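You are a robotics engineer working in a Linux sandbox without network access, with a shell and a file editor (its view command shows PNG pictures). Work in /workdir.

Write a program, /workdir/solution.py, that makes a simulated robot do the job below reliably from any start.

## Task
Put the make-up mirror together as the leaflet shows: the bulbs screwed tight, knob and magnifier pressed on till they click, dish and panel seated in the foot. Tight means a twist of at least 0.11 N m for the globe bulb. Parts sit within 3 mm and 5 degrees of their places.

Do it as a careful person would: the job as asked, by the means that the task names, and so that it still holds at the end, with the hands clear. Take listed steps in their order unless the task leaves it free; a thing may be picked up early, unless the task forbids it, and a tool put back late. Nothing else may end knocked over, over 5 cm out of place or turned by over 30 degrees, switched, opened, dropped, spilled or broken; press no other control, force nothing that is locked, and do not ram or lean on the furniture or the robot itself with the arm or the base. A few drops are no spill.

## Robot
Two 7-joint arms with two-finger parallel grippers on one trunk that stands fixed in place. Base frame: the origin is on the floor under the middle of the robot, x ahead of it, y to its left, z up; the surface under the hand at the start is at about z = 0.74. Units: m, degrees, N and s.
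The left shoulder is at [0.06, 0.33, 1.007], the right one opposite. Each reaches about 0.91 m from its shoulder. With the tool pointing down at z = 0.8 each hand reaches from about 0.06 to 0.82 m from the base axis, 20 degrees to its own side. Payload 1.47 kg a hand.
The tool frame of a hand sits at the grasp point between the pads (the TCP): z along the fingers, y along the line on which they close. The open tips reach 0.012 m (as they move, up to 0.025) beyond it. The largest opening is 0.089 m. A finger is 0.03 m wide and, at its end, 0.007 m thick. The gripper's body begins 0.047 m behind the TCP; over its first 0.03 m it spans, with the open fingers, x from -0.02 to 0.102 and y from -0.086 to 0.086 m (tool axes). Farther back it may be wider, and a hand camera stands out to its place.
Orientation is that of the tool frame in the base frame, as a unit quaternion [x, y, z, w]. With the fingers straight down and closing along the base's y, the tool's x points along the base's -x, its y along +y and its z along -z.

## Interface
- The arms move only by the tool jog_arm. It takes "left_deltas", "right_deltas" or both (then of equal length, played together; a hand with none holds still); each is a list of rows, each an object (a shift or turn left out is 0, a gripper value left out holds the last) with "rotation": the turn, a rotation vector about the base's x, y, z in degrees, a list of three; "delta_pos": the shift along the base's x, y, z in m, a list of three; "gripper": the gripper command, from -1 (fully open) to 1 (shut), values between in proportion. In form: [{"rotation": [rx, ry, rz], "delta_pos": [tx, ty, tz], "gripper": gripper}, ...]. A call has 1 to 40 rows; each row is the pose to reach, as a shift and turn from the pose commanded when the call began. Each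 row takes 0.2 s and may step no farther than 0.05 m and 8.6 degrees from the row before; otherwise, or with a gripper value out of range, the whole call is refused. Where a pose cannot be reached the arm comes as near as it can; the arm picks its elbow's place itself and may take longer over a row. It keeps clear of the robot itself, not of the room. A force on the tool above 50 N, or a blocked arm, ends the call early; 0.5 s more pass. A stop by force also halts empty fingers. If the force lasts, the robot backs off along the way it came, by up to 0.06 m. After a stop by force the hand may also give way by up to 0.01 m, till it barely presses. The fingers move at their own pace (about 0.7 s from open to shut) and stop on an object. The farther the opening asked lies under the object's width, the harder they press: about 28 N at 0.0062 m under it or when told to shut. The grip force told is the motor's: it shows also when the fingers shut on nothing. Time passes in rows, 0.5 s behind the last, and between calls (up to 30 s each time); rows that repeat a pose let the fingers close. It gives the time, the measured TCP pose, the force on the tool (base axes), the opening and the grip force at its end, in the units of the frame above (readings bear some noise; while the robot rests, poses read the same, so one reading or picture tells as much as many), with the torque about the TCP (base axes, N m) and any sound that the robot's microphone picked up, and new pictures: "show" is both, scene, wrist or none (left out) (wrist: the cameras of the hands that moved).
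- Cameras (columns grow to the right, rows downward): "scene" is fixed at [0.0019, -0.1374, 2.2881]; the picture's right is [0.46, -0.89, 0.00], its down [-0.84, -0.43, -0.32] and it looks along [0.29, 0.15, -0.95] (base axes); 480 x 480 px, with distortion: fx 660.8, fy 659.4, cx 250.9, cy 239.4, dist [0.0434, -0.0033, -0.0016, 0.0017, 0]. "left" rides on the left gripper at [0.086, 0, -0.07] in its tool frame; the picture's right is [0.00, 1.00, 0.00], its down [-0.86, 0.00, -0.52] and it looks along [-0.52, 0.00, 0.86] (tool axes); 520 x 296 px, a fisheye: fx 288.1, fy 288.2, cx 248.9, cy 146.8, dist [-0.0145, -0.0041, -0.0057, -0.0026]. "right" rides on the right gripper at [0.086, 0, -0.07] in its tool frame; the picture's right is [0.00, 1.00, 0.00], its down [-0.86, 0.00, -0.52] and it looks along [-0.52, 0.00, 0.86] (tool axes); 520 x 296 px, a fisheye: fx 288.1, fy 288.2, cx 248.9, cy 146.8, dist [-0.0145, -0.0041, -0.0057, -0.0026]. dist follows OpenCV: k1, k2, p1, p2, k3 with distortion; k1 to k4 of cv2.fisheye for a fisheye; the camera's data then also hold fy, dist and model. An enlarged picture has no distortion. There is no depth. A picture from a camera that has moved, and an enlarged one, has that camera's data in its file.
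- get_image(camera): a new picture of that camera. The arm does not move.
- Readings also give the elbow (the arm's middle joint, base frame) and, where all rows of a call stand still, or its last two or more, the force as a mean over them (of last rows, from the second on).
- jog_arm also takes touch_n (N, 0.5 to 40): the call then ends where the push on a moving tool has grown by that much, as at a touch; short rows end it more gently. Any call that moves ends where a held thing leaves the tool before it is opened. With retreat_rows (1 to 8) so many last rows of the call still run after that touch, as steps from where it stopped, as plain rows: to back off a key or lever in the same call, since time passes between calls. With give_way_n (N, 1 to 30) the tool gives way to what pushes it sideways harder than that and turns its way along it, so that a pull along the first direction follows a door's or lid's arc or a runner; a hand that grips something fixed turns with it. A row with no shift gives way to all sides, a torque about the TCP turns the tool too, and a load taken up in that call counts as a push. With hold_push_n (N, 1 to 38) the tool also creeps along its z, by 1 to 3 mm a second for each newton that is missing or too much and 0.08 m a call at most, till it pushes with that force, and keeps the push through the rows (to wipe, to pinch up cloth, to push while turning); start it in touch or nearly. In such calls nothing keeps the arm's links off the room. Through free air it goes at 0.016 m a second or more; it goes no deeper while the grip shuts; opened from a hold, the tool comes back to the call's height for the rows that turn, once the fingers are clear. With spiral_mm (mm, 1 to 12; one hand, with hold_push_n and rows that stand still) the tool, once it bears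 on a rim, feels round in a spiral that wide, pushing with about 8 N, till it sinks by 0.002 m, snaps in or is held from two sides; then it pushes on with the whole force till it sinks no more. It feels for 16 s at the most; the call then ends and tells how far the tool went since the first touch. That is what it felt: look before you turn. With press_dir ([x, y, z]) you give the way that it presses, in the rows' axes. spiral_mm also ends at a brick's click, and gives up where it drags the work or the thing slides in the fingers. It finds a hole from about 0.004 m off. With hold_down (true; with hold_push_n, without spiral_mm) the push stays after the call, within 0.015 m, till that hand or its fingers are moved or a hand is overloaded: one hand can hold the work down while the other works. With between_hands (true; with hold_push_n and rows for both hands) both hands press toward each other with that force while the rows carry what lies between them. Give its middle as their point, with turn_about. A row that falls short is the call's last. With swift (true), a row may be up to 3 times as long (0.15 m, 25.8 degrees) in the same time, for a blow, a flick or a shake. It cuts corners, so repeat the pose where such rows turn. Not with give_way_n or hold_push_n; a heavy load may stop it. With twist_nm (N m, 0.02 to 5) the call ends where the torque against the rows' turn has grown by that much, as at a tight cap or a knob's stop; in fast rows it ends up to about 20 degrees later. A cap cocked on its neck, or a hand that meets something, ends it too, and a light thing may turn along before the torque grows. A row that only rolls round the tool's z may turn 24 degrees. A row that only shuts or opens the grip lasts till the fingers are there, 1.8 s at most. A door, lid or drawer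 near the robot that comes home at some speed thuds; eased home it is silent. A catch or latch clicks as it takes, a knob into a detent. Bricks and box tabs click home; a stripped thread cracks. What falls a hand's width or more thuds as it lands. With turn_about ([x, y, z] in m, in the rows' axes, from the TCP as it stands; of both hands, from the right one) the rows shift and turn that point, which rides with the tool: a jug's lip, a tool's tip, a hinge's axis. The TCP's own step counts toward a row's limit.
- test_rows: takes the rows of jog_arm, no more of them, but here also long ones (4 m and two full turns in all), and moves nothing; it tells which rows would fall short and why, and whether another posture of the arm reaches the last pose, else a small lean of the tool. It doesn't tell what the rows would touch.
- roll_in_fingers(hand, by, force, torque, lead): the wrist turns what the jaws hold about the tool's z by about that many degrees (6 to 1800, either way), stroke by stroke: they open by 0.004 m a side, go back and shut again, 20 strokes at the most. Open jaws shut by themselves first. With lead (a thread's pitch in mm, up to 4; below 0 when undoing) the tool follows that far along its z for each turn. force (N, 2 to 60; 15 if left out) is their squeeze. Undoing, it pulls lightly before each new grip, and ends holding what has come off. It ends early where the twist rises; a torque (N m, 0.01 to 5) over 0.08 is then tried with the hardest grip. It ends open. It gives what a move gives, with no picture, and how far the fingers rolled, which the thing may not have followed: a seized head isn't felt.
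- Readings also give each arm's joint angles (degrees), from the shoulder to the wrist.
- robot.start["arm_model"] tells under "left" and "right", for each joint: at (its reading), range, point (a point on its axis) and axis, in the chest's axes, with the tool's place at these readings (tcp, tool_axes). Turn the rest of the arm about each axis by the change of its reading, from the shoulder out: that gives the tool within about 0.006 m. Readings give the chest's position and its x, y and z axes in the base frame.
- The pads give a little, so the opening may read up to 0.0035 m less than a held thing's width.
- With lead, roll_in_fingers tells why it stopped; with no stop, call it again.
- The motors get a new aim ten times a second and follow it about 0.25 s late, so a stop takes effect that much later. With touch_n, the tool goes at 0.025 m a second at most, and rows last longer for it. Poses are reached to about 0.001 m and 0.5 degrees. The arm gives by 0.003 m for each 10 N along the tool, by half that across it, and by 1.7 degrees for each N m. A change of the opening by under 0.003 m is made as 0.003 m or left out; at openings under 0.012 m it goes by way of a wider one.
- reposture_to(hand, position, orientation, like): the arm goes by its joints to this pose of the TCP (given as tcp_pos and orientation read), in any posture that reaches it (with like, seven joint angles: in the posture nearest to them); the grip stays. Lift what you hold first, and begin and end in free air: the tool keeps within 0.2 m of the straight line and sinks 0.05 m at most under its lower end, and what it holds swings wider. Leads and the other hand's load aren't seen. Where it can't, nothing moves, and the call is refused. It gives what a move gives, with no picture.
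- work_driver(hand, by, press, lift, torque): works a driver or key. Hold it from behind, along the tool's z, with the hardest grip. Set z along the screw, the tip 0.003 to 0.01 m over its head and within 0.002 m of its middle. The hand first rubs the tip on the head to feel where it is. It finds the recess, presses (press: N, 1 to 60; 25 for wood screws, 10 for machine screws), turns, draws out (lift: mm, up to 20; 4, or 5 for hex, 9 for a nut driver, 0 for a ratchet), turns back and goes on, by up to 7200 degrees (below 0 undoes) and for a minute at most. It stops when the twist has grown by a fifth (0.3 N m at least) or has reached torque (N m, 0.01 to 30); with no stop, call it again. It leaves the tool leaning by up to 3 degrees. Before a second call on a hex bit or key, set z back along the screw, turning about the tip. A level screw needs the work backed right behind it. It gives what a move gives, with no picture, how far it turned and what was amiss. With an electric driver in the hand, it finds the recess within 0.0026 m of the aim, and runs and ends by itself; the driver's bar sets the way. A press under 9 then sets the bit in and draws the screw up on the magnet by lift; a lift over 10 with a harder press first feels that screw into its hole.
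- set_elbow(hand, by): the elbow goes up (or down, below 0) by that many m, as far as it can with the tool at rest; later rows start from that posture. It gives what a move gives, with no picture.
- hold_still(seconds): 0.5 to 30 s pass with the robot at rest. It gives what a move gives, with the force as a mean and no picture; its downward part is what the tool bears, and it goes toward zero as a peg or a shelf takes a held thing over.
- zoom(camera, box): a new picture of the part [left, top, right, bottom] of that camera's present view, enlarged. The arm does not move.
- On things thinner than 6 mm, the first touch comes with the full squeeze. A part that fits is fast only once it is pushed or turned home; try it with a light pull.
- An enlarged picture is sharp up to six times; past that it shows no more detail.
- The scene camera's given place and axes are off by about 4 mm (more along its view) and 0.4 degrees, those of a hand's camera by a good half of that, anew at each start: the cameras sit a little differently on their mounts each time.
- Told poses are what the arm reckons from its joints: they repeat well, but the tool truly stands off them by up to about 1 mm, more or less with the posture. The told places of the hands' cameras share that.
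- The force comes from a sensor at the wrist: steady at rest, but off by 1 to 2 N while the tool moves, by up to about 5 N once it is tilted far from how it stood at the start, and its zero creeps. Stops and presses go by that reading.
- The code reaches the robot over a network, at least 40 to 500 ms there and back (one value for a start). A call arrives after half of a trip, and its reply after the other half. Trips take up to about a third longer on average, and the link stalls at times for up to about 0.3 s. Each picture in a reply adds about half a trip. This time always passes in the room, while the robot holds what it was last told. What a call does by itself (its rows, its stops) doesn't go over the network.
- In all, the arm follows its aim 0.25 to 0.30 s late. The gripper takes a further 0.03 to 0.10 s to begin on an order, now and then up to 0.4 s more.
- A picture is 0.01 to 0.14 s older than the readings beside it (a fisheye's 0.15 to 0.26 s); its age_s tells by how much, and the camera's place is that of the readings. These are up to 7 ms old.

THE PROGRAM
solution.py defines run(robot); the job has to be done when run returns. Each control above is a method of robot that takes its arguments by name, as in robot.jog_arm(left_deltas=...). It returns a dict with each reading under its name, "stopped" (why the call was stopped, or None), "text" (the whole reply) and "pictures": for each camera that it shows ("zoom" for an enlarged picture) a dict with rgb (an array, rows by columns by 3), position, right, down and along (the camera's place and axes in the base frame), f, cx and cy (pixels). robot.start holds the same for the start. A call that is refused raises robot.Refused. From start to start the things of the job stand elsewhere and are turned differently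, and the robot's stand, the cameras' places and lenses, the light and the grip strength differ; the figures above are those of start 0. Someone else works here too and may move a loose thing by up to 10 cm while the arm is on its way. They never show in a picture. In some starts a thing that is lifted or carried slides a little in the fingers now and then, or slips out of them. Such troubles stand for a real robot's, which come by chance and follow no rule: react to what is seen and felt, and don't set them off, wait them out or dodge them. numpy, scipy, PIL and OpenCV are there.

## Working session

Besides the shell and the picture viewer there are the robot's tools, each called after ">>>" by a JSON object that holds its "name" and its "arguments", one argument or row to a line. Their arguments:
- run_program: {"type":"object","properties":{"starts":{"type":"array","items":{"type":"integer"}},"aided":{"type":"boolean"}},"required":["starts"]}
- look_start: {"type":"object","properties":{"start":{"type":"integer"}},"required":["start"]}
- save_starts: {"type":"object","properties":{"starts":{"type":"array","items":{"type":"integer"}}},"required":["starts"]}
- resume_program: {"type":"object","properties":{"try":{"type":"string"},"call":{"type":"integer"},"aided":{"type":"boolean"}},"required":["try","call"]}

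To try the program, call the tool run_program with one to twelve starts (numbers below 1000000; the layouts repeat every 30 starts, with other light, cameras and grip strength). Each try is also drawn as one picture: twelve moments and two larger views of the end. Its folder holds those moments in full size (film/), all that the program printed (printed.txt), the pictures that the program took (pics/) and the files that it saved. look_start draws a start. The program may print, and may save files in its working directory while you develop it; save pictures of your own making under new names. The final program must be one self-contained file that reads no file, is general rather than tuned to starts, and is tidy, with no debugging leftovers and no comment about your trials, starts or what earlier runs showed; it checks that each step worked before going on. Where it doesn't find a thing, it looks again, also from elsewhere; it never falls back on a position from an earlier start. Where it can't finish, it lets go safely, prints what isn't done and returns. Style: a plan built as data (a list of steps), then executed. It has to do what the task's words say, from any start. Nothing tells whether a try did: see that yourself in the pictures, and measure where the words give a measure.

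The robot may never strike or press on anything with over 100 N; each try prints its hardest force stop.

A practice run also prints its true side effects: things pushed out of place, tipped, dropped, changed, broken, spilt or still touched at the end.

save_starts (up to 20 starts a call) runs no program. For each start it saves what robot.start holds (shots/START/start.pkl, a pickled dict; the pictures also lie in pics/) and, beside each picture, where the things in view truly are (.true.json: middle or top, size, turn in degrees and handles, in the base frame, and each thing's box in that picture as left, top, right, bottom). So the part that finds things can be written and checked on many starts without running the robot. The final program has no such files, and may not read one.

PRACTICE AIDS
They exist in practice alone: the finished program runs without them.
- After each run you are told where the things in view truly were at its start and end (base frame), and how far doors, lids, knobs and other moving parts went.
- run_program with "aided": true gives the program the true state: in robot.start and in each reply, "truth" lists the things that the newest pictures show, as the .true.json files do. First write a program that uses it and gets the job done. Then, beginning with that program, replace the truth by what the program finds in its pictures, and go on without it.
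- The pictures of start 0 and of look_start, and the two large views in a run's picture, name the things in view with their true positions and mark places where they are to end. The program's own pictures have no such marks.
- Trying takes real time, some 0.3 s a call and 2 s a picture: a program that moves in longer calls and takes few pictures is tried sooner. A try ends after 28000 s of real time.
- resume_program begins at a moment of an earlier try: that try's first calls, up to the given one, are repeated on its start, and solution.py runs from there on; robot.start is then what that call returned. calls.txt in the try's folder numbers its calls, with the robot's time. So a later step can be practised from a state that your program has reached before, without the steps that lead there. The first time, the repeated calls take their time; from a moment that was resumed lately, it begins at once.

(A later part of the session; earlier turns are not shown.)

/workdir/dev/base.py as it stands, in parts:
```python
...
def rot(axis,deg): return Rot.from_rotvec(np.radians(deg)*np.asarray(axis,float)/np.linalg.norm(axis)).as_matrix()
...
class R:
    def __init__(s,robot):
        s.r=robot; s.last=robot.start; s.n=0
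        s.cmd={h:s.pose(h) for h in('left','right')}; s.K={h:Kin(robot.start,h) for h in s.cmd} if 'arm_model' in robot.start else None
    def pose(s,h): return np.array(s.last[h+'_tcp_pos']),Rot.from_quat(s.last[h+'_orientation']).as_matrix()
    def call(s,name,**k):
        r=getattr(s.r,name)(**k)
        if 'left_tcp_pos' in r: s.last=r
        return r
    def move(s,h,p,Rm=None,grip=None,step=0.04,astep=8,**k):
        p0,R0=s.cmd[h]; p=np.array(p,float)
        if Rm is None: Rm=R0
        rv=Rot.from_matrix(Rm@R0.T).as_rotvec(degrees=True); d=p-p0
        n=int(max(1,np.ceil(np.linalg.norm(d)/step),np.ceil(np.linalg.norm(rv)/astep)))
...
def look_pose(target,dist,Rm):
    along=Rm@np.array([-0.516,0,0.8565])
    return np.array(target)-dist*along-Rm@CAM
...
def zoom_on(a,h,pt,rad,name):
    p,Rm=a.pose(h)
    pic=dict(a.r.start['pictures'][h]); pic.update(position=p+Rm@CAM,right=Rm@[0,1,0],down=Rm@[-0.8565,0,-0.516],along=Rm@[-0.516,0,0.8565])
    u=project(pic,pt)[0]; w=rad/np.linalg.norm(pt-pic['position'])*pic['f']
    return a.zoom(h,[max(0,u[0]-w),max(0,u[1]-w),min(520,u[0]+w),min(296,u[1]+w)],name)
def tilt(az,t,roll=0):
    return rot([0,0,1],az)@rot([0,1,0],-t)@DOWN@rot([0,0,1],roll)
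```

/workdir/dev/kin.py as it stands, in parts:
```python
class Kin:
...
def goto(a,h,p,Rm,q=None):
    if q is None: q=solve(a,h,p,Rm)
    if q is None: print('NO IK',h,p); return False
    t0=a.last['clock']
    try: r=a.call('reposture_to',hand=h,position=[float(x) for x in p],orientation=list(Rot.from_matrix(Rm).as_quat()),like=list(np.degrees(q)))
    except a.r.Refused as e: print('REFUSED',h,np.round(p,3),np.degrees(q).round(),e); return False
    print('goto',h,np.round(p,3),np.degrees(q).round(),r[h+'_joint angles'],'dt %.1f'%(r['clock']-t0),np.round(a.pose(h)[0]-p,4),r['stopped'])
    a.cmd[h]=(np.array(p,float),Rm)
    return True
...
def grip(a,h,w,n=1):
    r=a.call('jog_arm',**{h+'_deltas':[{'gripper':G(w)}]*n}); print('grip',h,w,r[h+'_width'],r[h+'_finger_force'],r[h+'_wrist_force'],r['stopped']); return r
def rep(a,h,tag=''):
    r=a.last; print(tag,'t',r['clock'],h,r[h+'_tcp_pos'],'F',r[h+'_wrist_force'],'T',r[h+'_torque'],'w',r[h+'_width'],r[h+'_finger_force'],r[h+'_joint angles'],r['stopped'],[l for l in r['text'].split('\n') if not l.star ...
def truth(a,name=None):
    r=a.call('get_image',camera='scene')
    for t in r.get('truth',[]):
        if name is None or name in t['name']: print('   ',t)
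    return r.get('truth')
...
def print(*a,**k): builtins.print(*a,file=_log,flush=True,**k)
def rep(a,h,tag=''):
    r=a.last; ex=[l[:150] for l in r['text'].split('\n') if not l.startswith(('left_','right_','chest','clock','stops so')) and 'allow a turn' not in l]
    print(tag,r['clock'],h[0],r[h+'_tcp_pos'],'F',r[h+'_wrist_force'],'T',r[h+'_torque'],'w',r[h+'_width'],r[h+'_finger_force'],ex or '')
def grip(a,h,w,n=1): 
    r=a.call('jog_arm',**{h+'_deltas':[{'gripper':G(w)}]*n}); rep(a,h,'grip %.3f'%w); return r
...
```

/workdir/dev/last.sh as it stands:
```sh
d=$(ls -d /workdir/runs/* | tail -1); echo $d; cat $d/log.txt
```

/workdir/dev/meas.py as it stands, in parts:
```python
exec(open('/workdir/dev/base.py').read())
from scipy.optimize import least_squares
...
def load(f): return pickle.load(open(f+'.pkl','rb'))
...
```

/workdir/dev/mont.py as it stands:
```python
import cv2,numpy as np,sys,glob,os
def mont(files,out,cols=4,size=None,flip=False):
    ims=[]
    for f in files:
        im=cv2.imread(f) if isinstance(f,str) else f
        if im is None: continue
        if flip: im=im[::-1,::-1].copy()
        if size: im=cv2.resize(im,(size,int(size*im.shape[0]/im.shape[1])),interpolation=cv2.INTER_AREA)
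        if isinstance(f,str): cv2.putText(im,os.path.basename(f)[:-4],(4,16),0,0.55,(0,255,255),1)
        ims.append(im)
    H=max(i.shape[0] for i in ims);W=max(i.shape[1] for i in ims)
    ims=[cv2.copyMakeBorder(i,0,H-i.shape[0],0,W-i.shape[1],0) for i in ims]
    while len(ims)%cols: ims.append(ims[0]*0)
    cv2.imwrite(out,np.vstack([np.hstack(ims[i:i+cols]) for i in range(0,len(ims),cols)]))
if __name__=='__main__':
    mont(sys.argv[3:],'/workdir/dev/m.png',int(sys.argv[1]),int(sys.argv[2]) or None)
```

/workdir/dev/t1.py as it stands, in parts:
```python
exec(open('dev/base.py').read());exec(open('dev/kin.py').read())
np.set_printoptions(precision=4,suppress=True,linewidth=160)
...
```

```bash
cd /workdir; sh dev/last.sh
```

```text
/workdir/runs/007_start0
goto left [0.4  0.5  1.05] [ -8. -20. -16. 123.  -6.  77. -21.] [-7.3, -20.2, -16.4, 122.5, -5.5, 76.9, -21.2] dt 3.4 [0.     0.0005 0.0005] None
goto right [ 0.296 -0.177  0.86 ] [ -5. -36.  41. 161.  30.  52.  10.] [-3.4, -35.3, 38.8, 161.4, 27.9, 51.1, 11.5] dt 3.9 [-0.0001  0.0001  0.0003] None
grip 0.045 8.6 r [0.296, -0.1768, 0.8603] F [0.1, -0.1, -0.1] T [0.02, 0.03, 0.0] w 0.0448 0.1 
grip 0.000 11.1 r [0.2958, -0.1769, 0.7747] F [-0.1, 0.0, 0.1] T [0.01, -0.01, 0.0] w 0.0248 27.7 
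goto right [0.358 0.099 0.874] [ 20.  20.  39. 113. -15.  53.  66.] [21.4, 19.1, 36.6, 113.0, -14.6, 52.1, 65.2] dt 2.2 [0.     0.0004 0.0002] None
MOVE [0.3576 0.0986 0.8   ] 18.0 r [0.3577, 0.0991, 0.8084] F [-0.1, 0.2, 0.2] T [0.01, 0.01, 0.01] w 0.0248 27.9 ["stopped in row 9 (right hand): the force on the tool changed by as much as was asked; the commanded pose now lies on the row's line, as far along as t"]
push 18 20.3 r [0.3576, 0.0995, 0.8082] F [-4.3, -6.2, 19.2] T [-0.17, 0.11, 0.02] w 0.0248 28.1 
push 24 22.5 r [0.3584, 0.0994, 0.8055] F [-4.5, -7.9, 22.8] T [-0.21, 0.12, 0.01] w 0.0248 27.9 
push 28 24.8 r [0.359, 0.0995, 0.8008] F [-4.1, -10.6, 27.7] T [-0.28, 0.21, 0.02] w 0.0248 27.0 
push 32 27.1 r [0.3591, 0.0995, 0.8008] F [-5.0, -12.4, 31.8] T [-0.33, 0.28, 0.02] w 0.0248 28.3 
push 35 29.3 r [0.3591, 0.0995, 0.8008] F [-6.4, -14.2, 35.8] T [-0.37, 0.29, 0.01] w 0.0248 27.4 
push 38 31.6 r [0.3591, 0.0996, 0.8008] F [-6.8, -15.2, 37.7] T [-0.37, 0.34, 0.01] w 0.0248 27.8 
grip 0.045 33.6 r [0.3591, 0.0995, 0.8011] F [0.0, 0.1, -0.1] T [0.0, 0.0, 0.0] w 0.0452 0.1 
    {'name': 'dimmer knob', 'centre': [0.358, 0.1, 0.786], 'size': [0.025, 0.025, 0.017], 'yaw': 90.0, 'tilt': 0, 'foot_top_z': [0.778, 0.795]}
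goto right [0.433 0.117 0.874] [ 22.  31.  35.  96. -20.  59. -13.] [21.2, 31.5, 35.2, 95.9, -20.3, 59.3, -13.3] dt 2.7 [0.0008 0.0005 0.0006] None
grip 0.043 38.4 r [0.4326, 0.1178, 0.8743] F [0.0, -0.3, 0.0] T [0.04, 0.0, 0.0] w 0.042 0.1 
grip 0.000 43.1 r [0.433, 0.1174, 0.7927] F [-1.0, -0.6, 1.2] T [0.34, -0.54, -0.23] w 0.0368 27.5 
down 48.2 r [0.5097, 0.1202, 0.7926] F [0.8, 0.5, -7.3] T [0.06, -0.22, -0.1] w 0.0368 27.5 
grip 0.043 49.7 r [0.5098, 0.1202, 0.793] F [0.2, -0.1, 0.1] T [0.02, 0.02, 0.0] w 0.0424 0.0 
    {'name': 'mirror foot', 'centre': [0.471, 0.12, 0.762], 'size': [0.2, 0.114, 0.044], 'yaw': -90.0, 'tilt': 0, 'foot_top_z': [0.74, 0.784]}
goto right [ 0.4 -0.2  1. ] [-13. -25.  30. 133.  13.  70.   9.] [-12.3, -25.2, 28.5, 132.7, 12.6, 70.2, 9.5] dt 2.4 [-0.0004 -0.0005  0.0001] None
goto left [0.36  0.61  0.907] [-51.  25. -17. 107.  43. 101. -61.] [-51.3, 24.8, -16.8, 107.0, 43.1, 100.5, -60.6] dt 1.9 [ 0.0001  0.0004 -0.0005] None
grip 0.040 56.6 l [0.3602, 0.6098, 0.9069] F [0.1, 0.2, 0.0] T [-0.04, 0.0, -0.04] w 0.0404 0.1 
in 60.3 l [0.3867, 0.5454, 0.7867] F [-0.1, 0.2, 0.2] T [-0.02, 0.01, -0.02] w 0.0404 0.1 
hook 62.9 l [0.3861, 0.5457, 0.8183] F [0.0, 1.6, -1.5] T [-0.01, 0.03, -0.09] w 0.0408 0.7 
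    {'name': 'mirror panel', 'centre': [0.379, 0.419, 0.792], 'size': [0.22, 0.268, 0.025], 'yaw': -68.0, 'tilt': 9, 'foot_top_z': [0.764, 0.821]}
grip 0.000 64.6 l [0.3864, 0.5451, 0.8175] F [0.1, 0.0, 0.0] T [0.04, 0.05, -0.08] w 0.018 27.9 
    {'name': 'mirror panel', 'centre': [0.38, 0.416, 0.796], 'size': [0.22, 0.268, 0.025], 'yaw': -68.0, 'tilt': 12, 'foot_top_z': [0.76, 0.832]}
lift 68.9 l [0.3861, 0.5458, 0.8578] F [-0.2, 0.6, -4.6] T [0.54, 0.07, -0.07] w 0.018 27.3 
    {'name': 'mirror panel', 'centre': [0.381, 0.415, 0.859], 'size': [0.22, 0.268, 0.025], 'yaw': -68.0, 'tilt': 1, 'foot_top_z': [0.844, 0.875]}
    {'name': 'mirror panel', 'centre': [0.381, 0.415, 0.979], 'size': [0.22, 0.268, 0.025], 'yaw': -67.0, 'tilt': 1, 'foot_top_z': [0.964, 0.994]}
roll 75.9 l [0.3861, 0.5456, 1.0277] F [0.0, 0.8, -4.6] T [0.53, 0.09, -0.11] w 0.018 28.1 
    {'name': 'mirror panel', 'centre': [0.389, 0.417, 1.055], 'size': [0.22, 0.268, 0.025], 'yaw': -68.0, 'tilt': 30, 'foot_top_z': [0.976, 1.135]}
roll 80.7 l [0.3858, 0.5457, 1.0277] F [0.2, 0.6, -4.5] T [0.51, 0.16, -0.12] w 0.018 27.9 
    {'name': 'mirror panel', 'centre': [0.407, 0.425, 1.074], 'size': [0.22, 0.268, 0.025], 'yaw': -69.0, 'tilt': 60, 'foot_top_z': [0.951, 1.198]}
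roll 85.4 l [0.386, 0.5455, 1.0273] F [0.1, 0.6, -4.5] T [0.47, 0.25, -0.11] w 0.018 27.6 
    {'name': 'mirror panel', 'centre': [0.433, 0.435, 1.08], 'size': [0.22, 0.268, 0.025], 'yaw': -68.0, 'tilt': 90, 'foot_top_z': [0.944, 1.215]}
wait 106.2 l [0.386, 0.5455, 1.0273] F [0.1, 0.5, -4.4] T [0.5, 0.27, -0.11] w 0.018 28.0 
    {'name': 'mirror panel', 'centre': [0.433, 0.435, 1.079], 'size': [0.22, 0.268, 0.025], 'yaw': -68.0, 'tilt': 90, 'foot_top_z': [0.944, 1.215]}
```

```bash
cd /workdir; python3 - <<'E'
s=open('dev/base.py').read()
s=s.replace("""s.K={h:Kin(robot.start,h) for h in s.cmd} if 'arm_model' in robot.start else None""","""st=pickle.load(open('/workdir/shots/0/start.pkl','rb')) if 'arm_model' not in robot.start else robot.start; s.K={h:Kin(st,h) for h in s.cmd}""")
s=s.replace("""        if 'left_tcp_pos' in r: s.last=r
""","""        if 'left_tcp_pos' in r:
            s.last=r
            ex=[l[:230] for l in r['text'].split('\\n') if not l.startswith(('left_','right_','chest','clock','stops so')) and 'allow a turn' not in l and 'as much as was asked' not in l]
            if ex: print('   >>',name,ex)
""")
s=s.replace("pic=dict(a.r.start['pictures'][h]);","pic=dict(f=288.1,cx=248.9,cy=146.8,fy=288.2,dist=[-0.0145,-0.0041,-0.0057,-0.0026],model='fisheye');")
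open('dev/base.py','w').write(s)
s=open('dev/kin.py').read()
s=s.replace("r[h+'_finger_force'],ex or '')","r[h+'_finger_force'],'STOP' if r['stopped'] else '')")
s=s.replace("np.degrees(q).round(),r[h+'_joint angles'],'dt %.1f'%(r['clock']-t0),np.round(a.pose(h)[0]-p,4),r['stopped'])","r[h+'_joint angles'],r['stopped'] or '')")
s=s.replace("print('   ',t)","print('   ',t['name'],t['centre'],t['yaw'],t['tilt'],t['foot_top_z'])")
open('dev/kin.py','w').write(s)
E
cat dev/base.py dev/kin.py > solution.py; cat >> solution.py <<'E'
def run(robot):
    a=R(robot); h='right'
    S=np.array([0.441,0.084,0.795])
    goto(a,h,S+[0,0,0.1],tilt(180,0)); grip(a,h,0)
    a.move(h,S+[0,0,0.032]); a.move(h,S+[0,0,0.02],step=.002,touch_n=3)
    for f in (18,24,28,32,35,38):
        a.call('jog_arm',right_deltas=[{}]*8,hold_push_n=f); rep(a,h,'push %d'%f)
        if 'click' in a.last['text']: break
    a.cmd[h]=a.pose(h); a.move(h,S+[0,0,0.1]); truth(a,'knob'); grip(a,h,0.06)
    Rm=tilt(60,25)
    goto(a,h,look_pose([0.48,0.12,0.79],0.3,Rm),Rm); zoom_on(a,h,S,0.03,'knob')
    h='left'
    t=[t for t in truth(a,'panel') if 'panel' in t['name']][0]
    p,Rm=a.pose(h)
    Rp=rot([0,0,1],-67.9)@rot([1,0,0],90)
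    tabw=np.array(t['centre'])+Rp@[0,-0.134,-0.0035]; tab=Rm.T@(tabw-p); print('tab in tool',tab)
    Rm=rot([0,0,1],-90+67.9)@Rm
    slot=np.array([0.471+0.014,0.12,0.774])
    a.move(h,slot+[0,0,0.12]-Rm@tab,Rm,step=.02,astep=3); rep(a,h,'over'); print(a.last['left_joint angles'])
    a.move(h,slot+[0,0,0.006]-Rm@tab,step=.02); truth(a,'panel'); zoom_on(a,'right',slot,0.06,'tab0'); zoom_on(a,'right',slot+[0,0,.03],0.13,'tab1')
    a.move(h,slot+[0,0,-0.034]-Rm@tab,step=.002,touch_n=4); rep(a,h,'in'); truth(a,'panel'); zoom_on(a,'right',slot,0.06,'tab2')
E
```

```text
(no output)
```

>>> {"name": "resume_program", "arguments": {
  "try": "007_start0",
  "call": 60,
  "aided": true
}}

```text
start 0: the program ran to its end; ended at 143 s after 24 calls; force stops 0; side effects: vm panel is still touched; picture: runs/008_start0/film.png
truly, at the start (base frame, m): mirror foot middle [0.395, 0.127, 0.762], turned -104.0 degrees; mirror panel middle [0.377, 0.424, 0.782], turned -68.0 degrees; pink ring dish middle [0.362, -0.177, 0.756], turned 0.0 degrees; globe bulb middle [0.312, -0.049, 0.771], turned 90.0 degrees; globe bulb middle [0.374, -0.049, 0.771], turned 90.0 degrees; globe bulb middle [0.436, -0.049, 0.771], turned 90.0 degrees; globe bulb middle [0.539, -0.135, 0.756], turned 175.0 degrees; globe bulb middle [0.433, -0.317, 0.756], turned -161.0 degrees; globe bulb middle [0.436, -0.106, 0.771], turned 90.0 degrees; dimmer knob middle [0.296, -0.177, 0.752], turned 90.0 degrees; round magnifier middle [0.449, -0.189, 0.751], turned -53.0 degrees; mirror leaflet middle [0.73, 0.202, 0.873], turned -85.0 degrees; blue parts tray middle [0.374, -0.121, 0.749], turned -90.0 degrees; foam mirror rest middle [0.39, 0.43, 0.755], turned -68.0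 degrees
truly, at the end (base frame, m): mirror foot middle [0.471, 0.12, 0.762], turned -90.0 degrees; mirror panel middle [0.482, 0.122, 0.91], turned -90.0 degrees; pink ring dish middle [0.362, -0.177, 0.756], turned 0.0 degrees; globe bulb middle [0.312, -0.049, 0.771], turned 90.0 degrees; globe bulb middle [0.374, -0.049, 0.771], turned 90.0 degrees; globe bulb middle [0.436, -0.049, 0.771], turned 90.0 degrees; globe bulb middle [0.539, -0.135, 0.756], turned 175.0 degrees; globe bulb middle [0.433, -0.317, 0.756], turned -161.0 degrees; globe bulb middle [0.436, -0.106, 0.771], turned 90.0 degrees; dimmer knob middle [0.441, 0.084, 0.785], turned 104.0 degrees; round magnifier middle [0.449, -0.189, 0.751], turned -53.0 degrees; blue parts tray middle [0.374, -0.121, 0.749], turned -90.0 degrees; foam mirror rest middle [0.39, 0.429, 0.755], turned -67.0 degrees; mirror leaflet middle [0.73, 0.202, 0.873], turned -85.0 degrees
```

```bash
cd /workdir; sh dev/last.sh; cd $(ls -d /workdir/runs/* | tail -1); python3 ../../dev/mont.py 4 0 knob.png tab0.png tab1.png tab2.png
```

```text
/workdir/runs/008_start0
goto right [0.441 0.084 0.895] [22.1, 24.0, 29.1, 100.8, -13.4, 58.6, 55.9] 
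grip 0.000 111.5 r [0.4412, 0.0841, 0.8953] F [0.1, -0.2, -0.1] T [0.03, 0.02, 0.01] w 0.0 20.1 
MOVE [0.441 0.084 0.815] 114.6 r [0.4414, 0.0844, 0.8189] F [0.0, -0.1, 0.4] T [0.02, 0.01, 0.01] w 0.0 22.3 STOP
push 18 116.9 r [0.4426, 0.0858, 0.8184] F [-3.7, -4.7, 18.3] T [-0.12, 0.2, 0.01] w 0.0 21.7 
   >> jog_arm ['heard: snap']
push 24 119.2 r [0.4426, 0.0859, 0.8173] F [-5.4, -6.7, 23.4] T [-0.2, 0.3, -0.03] w 0.0 21.9 
push 28 121.4 r [0.4426, 0.086, 0.8173] F [-7.4, -9.2, 29.1] T [-0.26, 0.38, -0.02] w 0.0 22.2 
push 32 123.7 r [0.4426, 0.086, 0.8172] F [-7.1, -9.5, 31.8] T [-0.28, 0.4, -0.02] w 0.0 22.0 
push 35 126.0 r [0.4426, 0.0861, 0.8172] F [-8.4, -10.9, 35.4] T [-0.33, 0.43, -0.02] w 0.0 21.8 
push 38 128.2 r [0.4426, 0.0862, 0.8172] F [-9.7, -12.6, 39.1] T [-0.37, 0.48, -0.02] w 0.0 21.6 
MOVE [0.441 0.084 0.895] 129.4 r [0.4392, 0.0816, 0.8732] F [-0.2, 0.1, -0.1] T [-0.01, -0.01, 0.01] w 0.0 20.4 
    dimmer knob [0.441, 0.084, 0.785] 104.0 0 [0.776, 0.793]
grip 0.060 131.1 r [0.4394, 0.0817, 0.8725] F [0.1, 0.2, 0.0] T [-0.03, 0.01, 0.01] w 0.06 0.1 
goto right [ 0.409 -0.002  0.93 ] [15.3, -9.4, 26.8, 141.1, 27.3, 25.6, 140.3] 
    mirror panel [0.433, 0.435, 1.079] -68.0 90 [0.943, 1.215]
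tab in tool [0.08234519 0.00482709 0.12035628]
over 138.2 l [0.48, 0.241, 0.9762] F [-0.1, 0.3, -4.2] T [0.58, 0.06, -0.05] w 0.018 28.2 
[-25.5, 18.3, 3.0, 125.5, 71.3, 102.3, 33.9]
    mirror panel [0.483, 0.121, 0.913] -90.0 90 [0.777, 1.05]
MOVE [0.4797 0.2404 0.8222] 142.7 l [0.4795, 0.2412, 0.8559] F [-0.7, -0.8, -0.3] T [0.39, 0.14, -0.03] w 0.018 28.1 STOP
in 142.7 l [0.4795, 0.2412, 0.8559] F [-0.7, -0.8, -0.3] T [0.39, 0.14, -0.03] w 0.018 28.1 STOP
    mirror panel [0.482, 0.122, 0.91] -90.0 90 [0.776, 1.044]
```

View /workdir/dev/m.png

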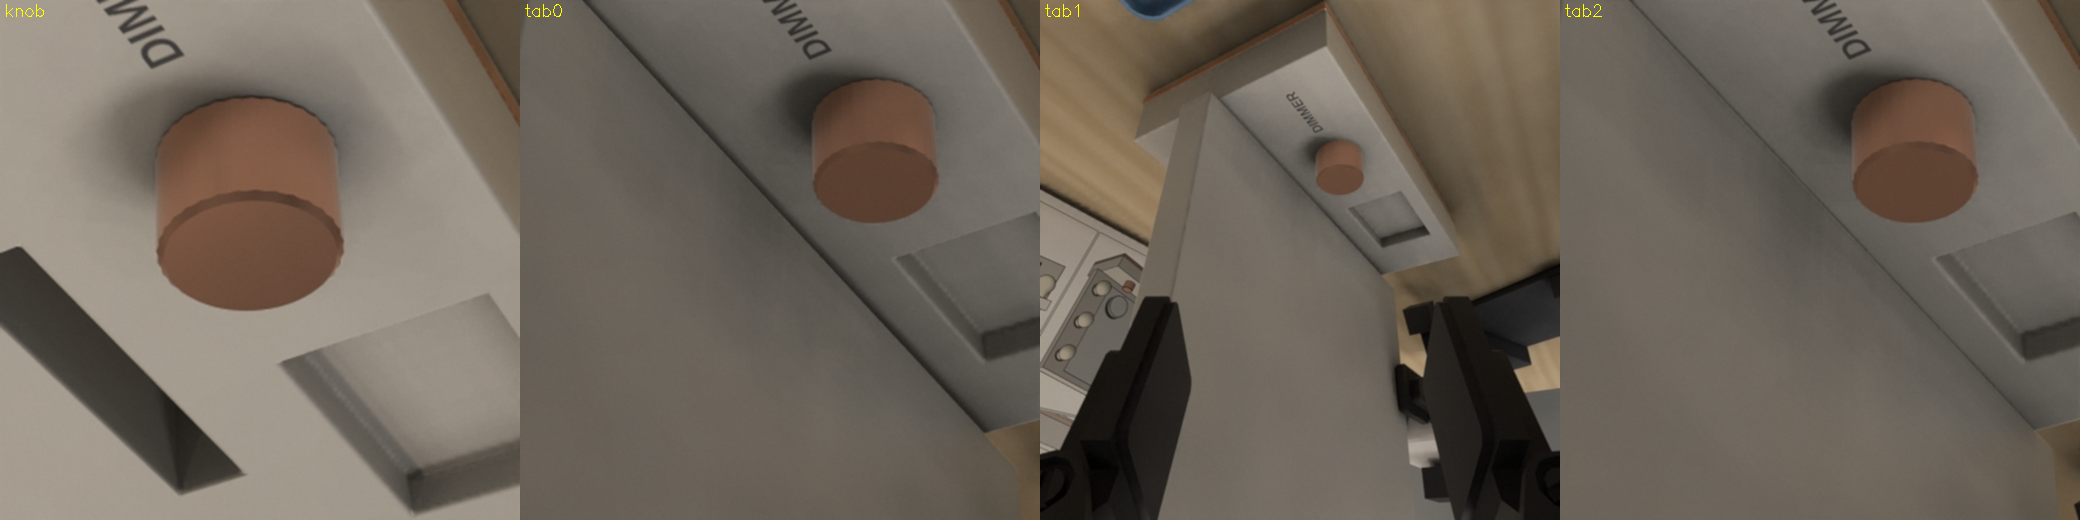

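```bash
cd /workdir; ls; ls dev runs; cat dev/base.py; cat dev/kin.py
```

```text
dev
pics
runs
shots
solution.py
start0
dev:
base.py
kin.py
last.sh
leaf.png
m.png
m1.py
m2.png
m2.py
m3.py
meas.py
mont.py
sheet.py
sheet0.png
sheet12.png
t1.py
z.png

runs:
002_start1
003_start0
004_start0
005_start0
006_start0
007_start0
008_start0
import numpy as np, cv2, pickle, time
from scipy.spatial.transform import Rotation as Rot
def rot(axis,deg): return Rot.from_rotvec(np.radians(deg)*np.asarray(axis,float)/np.linalg.norm(axis)).as_matrix()
DOWN=np.diag([-1.,1,-1])
def down(yaw=0): return rot([0,0,1],yaw)@DOWN
class R:
    def __init__(s,robot):
        s.r=robot; s.last=robot.start; s.n=0
        s.cmd={h:s.pose(h) for h in('left','right')}; st=pickle.load(open('/workdir/shots/0/start.pkl','rb')) if 'arm_model' not in robot.start else robot.start; s.K={h:Kin(st,h) for h in s.cmd}
    def pose(s,h): return np.array(s.last[h+'_tcp_pos']),Rot.from_quat(s.last[h+'_orientation']).as_matrix()
    def call(s,name,**k):
        r=getattr(s.r,name)(**k)
        if 'left_tcp_pos' in r:
            s.last=r
            ex=[l[:230] for l in r['text'].split('\n') if not l.startswith(('left_','right_','chest','clock','stops so')) and 'allow a turn' not in l and 'as much as was asked' not in l]
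            if ex: print('   >>',name,ex)
        return r
    def move(s,h,p,Rm=None,grip=None,step=0.04,astep=8,**k):
        p0,R0=s.cmd[h]; p=np.array(p,float)
        if Rm is None: Rm=R0
        rv=Rot.from_matrix(Rm@R0.T).as_rotvec(degrees=True); d=p-p0
        n=int(max(1,np.ceil(np.linalg.norm(d)/step),np.ceil(np.linalg.norm(rv)/astep)))
        rows=[{'delta_pos':list(d*i/n),'rotation':list(rv*i/n)} for i in range(1,n+1)]
        if grip is not None:
            for r in rows:r['gripper']=grip
        r=s.call('jog_arm',**{h+'_deltas':rows},**k)
        s.cmd[h]=(p,Rm) if not r['stopped'] else s.pose(h)
        if r['stopped'] or np.linalg.norm(s.pose(h)[0]-p)>0.02: rep(s,h,'MOVE %s'%np.round(p,4))
        return r
    def save(s,name,pic):
        cv2.imwrite(name+'.png',pic['rgb'][:,:,::-1]); pickle.dump(pic,open(name+'.pkl','wb'))
    def shot(s,h,name):
        r=s.call('get_image',camera=h); s.save(name,r['pictures'][h]); return r
    def zoom(s,h,box,name):
        r=s.call('zoom',camera=h,box=[int(b) for b in box]); s.save(name,r['pictures']['zoom']); return r
CAM=np.array([0.086,0,-0.07])
def look_pose(target,dist,Rm):
    along=Rm@np.array([-0.516,0,0.8565])
    return np.array(target)-dist*along-Rm@CAM
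def project(pic,P):
    P=np.atleast_2d(P)-pic['position']
    x,y,z=P@pic['right'],P@pic['down'],P@pic['along']
    if pic.get('model')=='fisheye':
        r=np.hypot(x,y); t=np.arctan2(r,z); k=pic['dist']
        td=t*(1+k[0]*t**2+k[1]*t**4+k[2]*t**6+k[3]*t**8); s=td/np.maximum(r,1e-9)
        return np.c_[pic['cx']+pic['f']*x*s,pic['cy']+pic['fy']*y*s]
    return np.c_[pic['cx']+pic['f']*x/z,pic['cy']+pic['f']*y/z]
def zoom_on(a,h,pt,rad,name):
    p,Rm=a.pose(h)
    pic=dict(f=288.1,cx=248.9,cy=146.8,fy=288.2,dist=[-0.0145,-0.0041,-0.0057,-0.0026],model='fisheye'); pic.update(position=p+Rm@CAM,right=Rm@[0,1,0],down=Rm@[-0.8565,0,-0.516],along=Rm@[-0.516,0,0.8565])
    u=project(pic,pt)[0]; w=rad/np.linalg.norm(pt-pic['position'])*pic['f']
    return a.zoom(h,[max(0,u[0]-w),max(0,u[1]-w),min(520,u[0]+w),min(296,u[1]+w)],name)
def tilt(az,t,roll=0):
    return rot([0,0,1],az)@rot([0,1,0],-t)@DOWN@rot([0,0,1],roll)
class Kin:
    def __init__(s,start,h):
        m=start['arm_model'][h]; c=np.array(start['chest position']); A=np.array(start['chest axes']).T
        s.q0=np.radians(m['at']); s.lim=np.radians(m['range'])
        s.pt=np.array(m['point'])@A.T+c; ax=np.array(m['axis'])@A.T; s.ax=ax/np.linalg.norm(ax,axis=1)[:,None]
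        s.tcp=A@m['tcp']+c; s.R=Rot.from_matrix(A@np.array(m['tool_axes']).T).as_matrix()
        s.K=np.array([[[0,-a[2],a[1]],[a[2],0,-a[0]],[-a[1],a[0],0]] for a in s.ax]); s.K2=s.K@s.K
    def fk(s,q):
        d=q-s.q0; Rs=np.eye(3)+np.sin(d)[:,None,None]*s.K+(1-np.cos(d))[:,None,None]*s.K2
        Rm=np.eye(3); t=np.zeros(3); pts=np.empty((7,3)); ax=np.empty((7,3))
        for i in range(7):
            pts[i]=Rm@s.pt[i]+t; ax[i]=Rm@s.ax[i]
            Rm=Rm@Rs[i]; t=pts[i]-Rm@s.pt[i]
        return Rm@s.tcp+t,Rm@s.R,pts,ax
    def ik(s,p,Rm,seed,pref=None,w=np.array([1,1,6,1,1,1,.05]),it=60,margin=np.radians(4)):
        q=np.array(seed,float); pref=q.copy() if pref is None else pref
        for k in range(it):
            t,Rt,pts,ax=s.fk(q)
            e=np.r_[p-t,0.3*Rot.from_matrix(Rm@Rt.T).as_rotvec()]
            J=np.vstack([np.cross(ax,t-pts).T,0.3*ax.T])
            Jp=J.T@np.linalg.inv(J@J.T+1e-5*np.eye(6)*(1+300*np.linalg.norm(e)))
            n=np.linalg.svd(J)[2][-1]
            dq=Jp@e
            if k<it-8: dq+=n*0.5*(n@(w*(pref-q)))/(n@(w*n))
            m=np.abs(dq).max()
            q=np.clip(q+dq*min(1,0.35/max(m,1e-9)),s.lim[:,0]+margin,s.lim[:,1]-margin)
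            if m<2e-4 and np.linalg.norm(e)<1e-4: break
        t,Rt,_,_=s.fk(q)
        return q if np.linalg.norm(t-p)<5e-4 and np.abs(Rt-Rm).max()<3e-3 else None
def solve(a,h,p,Rm,near=None):
    K=a.K[h]; cur=np.radians(a.last[h+'_joint angles']) if near is None else near
    best=None
    az=np.arctan2(p[1]-K.pt[0][1],p[0]-K.pt[0][0])*K.ax[0][2]/abs(K.ax[0][2])
    seeds=[cur]+[np.array([az,-0.2,0,1.9,j5,1.3,j7]) for j5 in(0,-1.4,1.4) for j7 in(-2,0,2)]
    for sd in seeds:
        pref=sd.copy(); pref[2]=0
        q=K.ik(np.array(p,float),Rm,sd,pref,w=np.array([.05,.05,1,.05,.05,.05,.01]))
        if q is None: continue
        c=np.abs(q-cur).sum()*0.3+2*abs(q[2])-8*min(K.fk(q)[2][3][2],1.25)
        if best is None or c<best[0]: best=(c,q)
    return None if best is None else best[1]
def goto(a,h,p,Rm,q=None):
    if q is None: q=solve(a,h,p,Rm)
    if q is None: print('NO IK',h,p); return False
    t0=a.last['clock']
    try: r=a.call('reposture_to',hand=h,position=[float(x) for x in p],orientation=list(Rot.from_matrix(Rm).as_quat()),like=list(np.degrees(q)))
    except a.r.Refused as e: print('REFUSED',h,np.round(p,3),np.degrees(q).round(),e); return False
    print('goto',h,np.round(p,3),r[h+'_joint angles'],r['stopped'] or '')
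    a.cmd[h]=(np.array(p,float),Rm)
    return True
def solve(a,h,p,Rm,near=None):
    K=a.K[h]; cur=np.radians(a.last[h+'_joint angles']) if near is None else near
    best=None
    az=np.arctan2(p[1]-K.pt[0][1],p[0]-K.pt[0][0])*K.ax[0][2]/abs(K.ax[0][2])
    seeds=[cur]+[np.array([az-j3,-0.2,j3,1.9,j5,1.3,j7]) for j5 in(0,-1.4,1.4) for j7 in(-2,0,2) for j3 in (0,.8,-.8)]
    for sd in seeds:
        q=K.ik(np.array(p,float),Rm,sd,sd.copy(),w=np.array([.05,.05,1,.05,.05,.05,.01]),it=30)
        if q is None: continue
        e=K.fk(q)[2][3]
        c=np.abs(q-cur).sum()*0.5+.5*abs(q[2])-12*min(e[2],1.25)+100*max(0,-0.33-e[1])
        if best is None or c<best[0]: best=(c,q)
    return None if best is None else best[1]
def G(w): return float(np.clip(1-2*w/0.089,-1,1))
def tip(w): return 0.0255-0.057+np.sqrt(0.057**2-(w/2-0.008)**2)
def grip(a,h,w,n=1):
    r=a.call('jog_arm',**{h+'_deltas':[{'gripper':G(w)}]*n}); print('grip',h,w,r[h+'_width'],r[h+'_finger_force'],r[h+'_wrist_force'],r['stopped']); return r
def rep(a,h,tag=''):
    r=a.last; print(tag,'t',r['clock'],h,r[h+'_tcp_pos'],'F',r[h+'_wrist_force'],'T',r[h+'_torque'],'w',r[h+'_width'],r[h+'_finger_force'],r[h+'_joint angles'],r['stopped'],[l for l in r['text'].split('\n') if not l.startswith(('left_','right_','chest','clock'))])
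def truth(a,name=None):
    r=a.call('get_image',camera='scene')
    for t in r.get('truth',[]):
        if name is None or name in t['name']: print('   ',t['name'],t['centre'],t['yaw'],t['tilt'],t['foot_top_z'])
    return r.get('truth')
import builtins
_log=open('log.txt','w')
def print(*a,**k): builtins.print(*a,file=_log,flush=True,**k)
def rep(a,h,tag=''):
    r=a.last; ex=[l[:150] for l in r['text'].split('\n') if not l.startswith(('left_','right_','chest','clock','stops so')) and 'allow a turn' not in l]
    print(tag,r['clock'],h[0],r[h+'_tcp_pos'],'F',r[h+'_wrist_force'],'T',r[h+'_torque'],'w',r[h+'_width'],r[h+'_finger_force'],'STOP' if r['stopped'] else '')
def grip(a,h,w,n=1): 
    r=a.call('jog_arm',**{h+'_deltas':[{'gripper':G(w)}]*n}); rep(a,h,'grip %.3f'%w); return r
def frame(z,x):
    z=np.array(z,float);z/=np.linalg.norm(z);x=np.array(x,float);x-=z*(x@z);x/=np.linalg.norm(x); return np.c_[x,np.cross(z,x),z]
```

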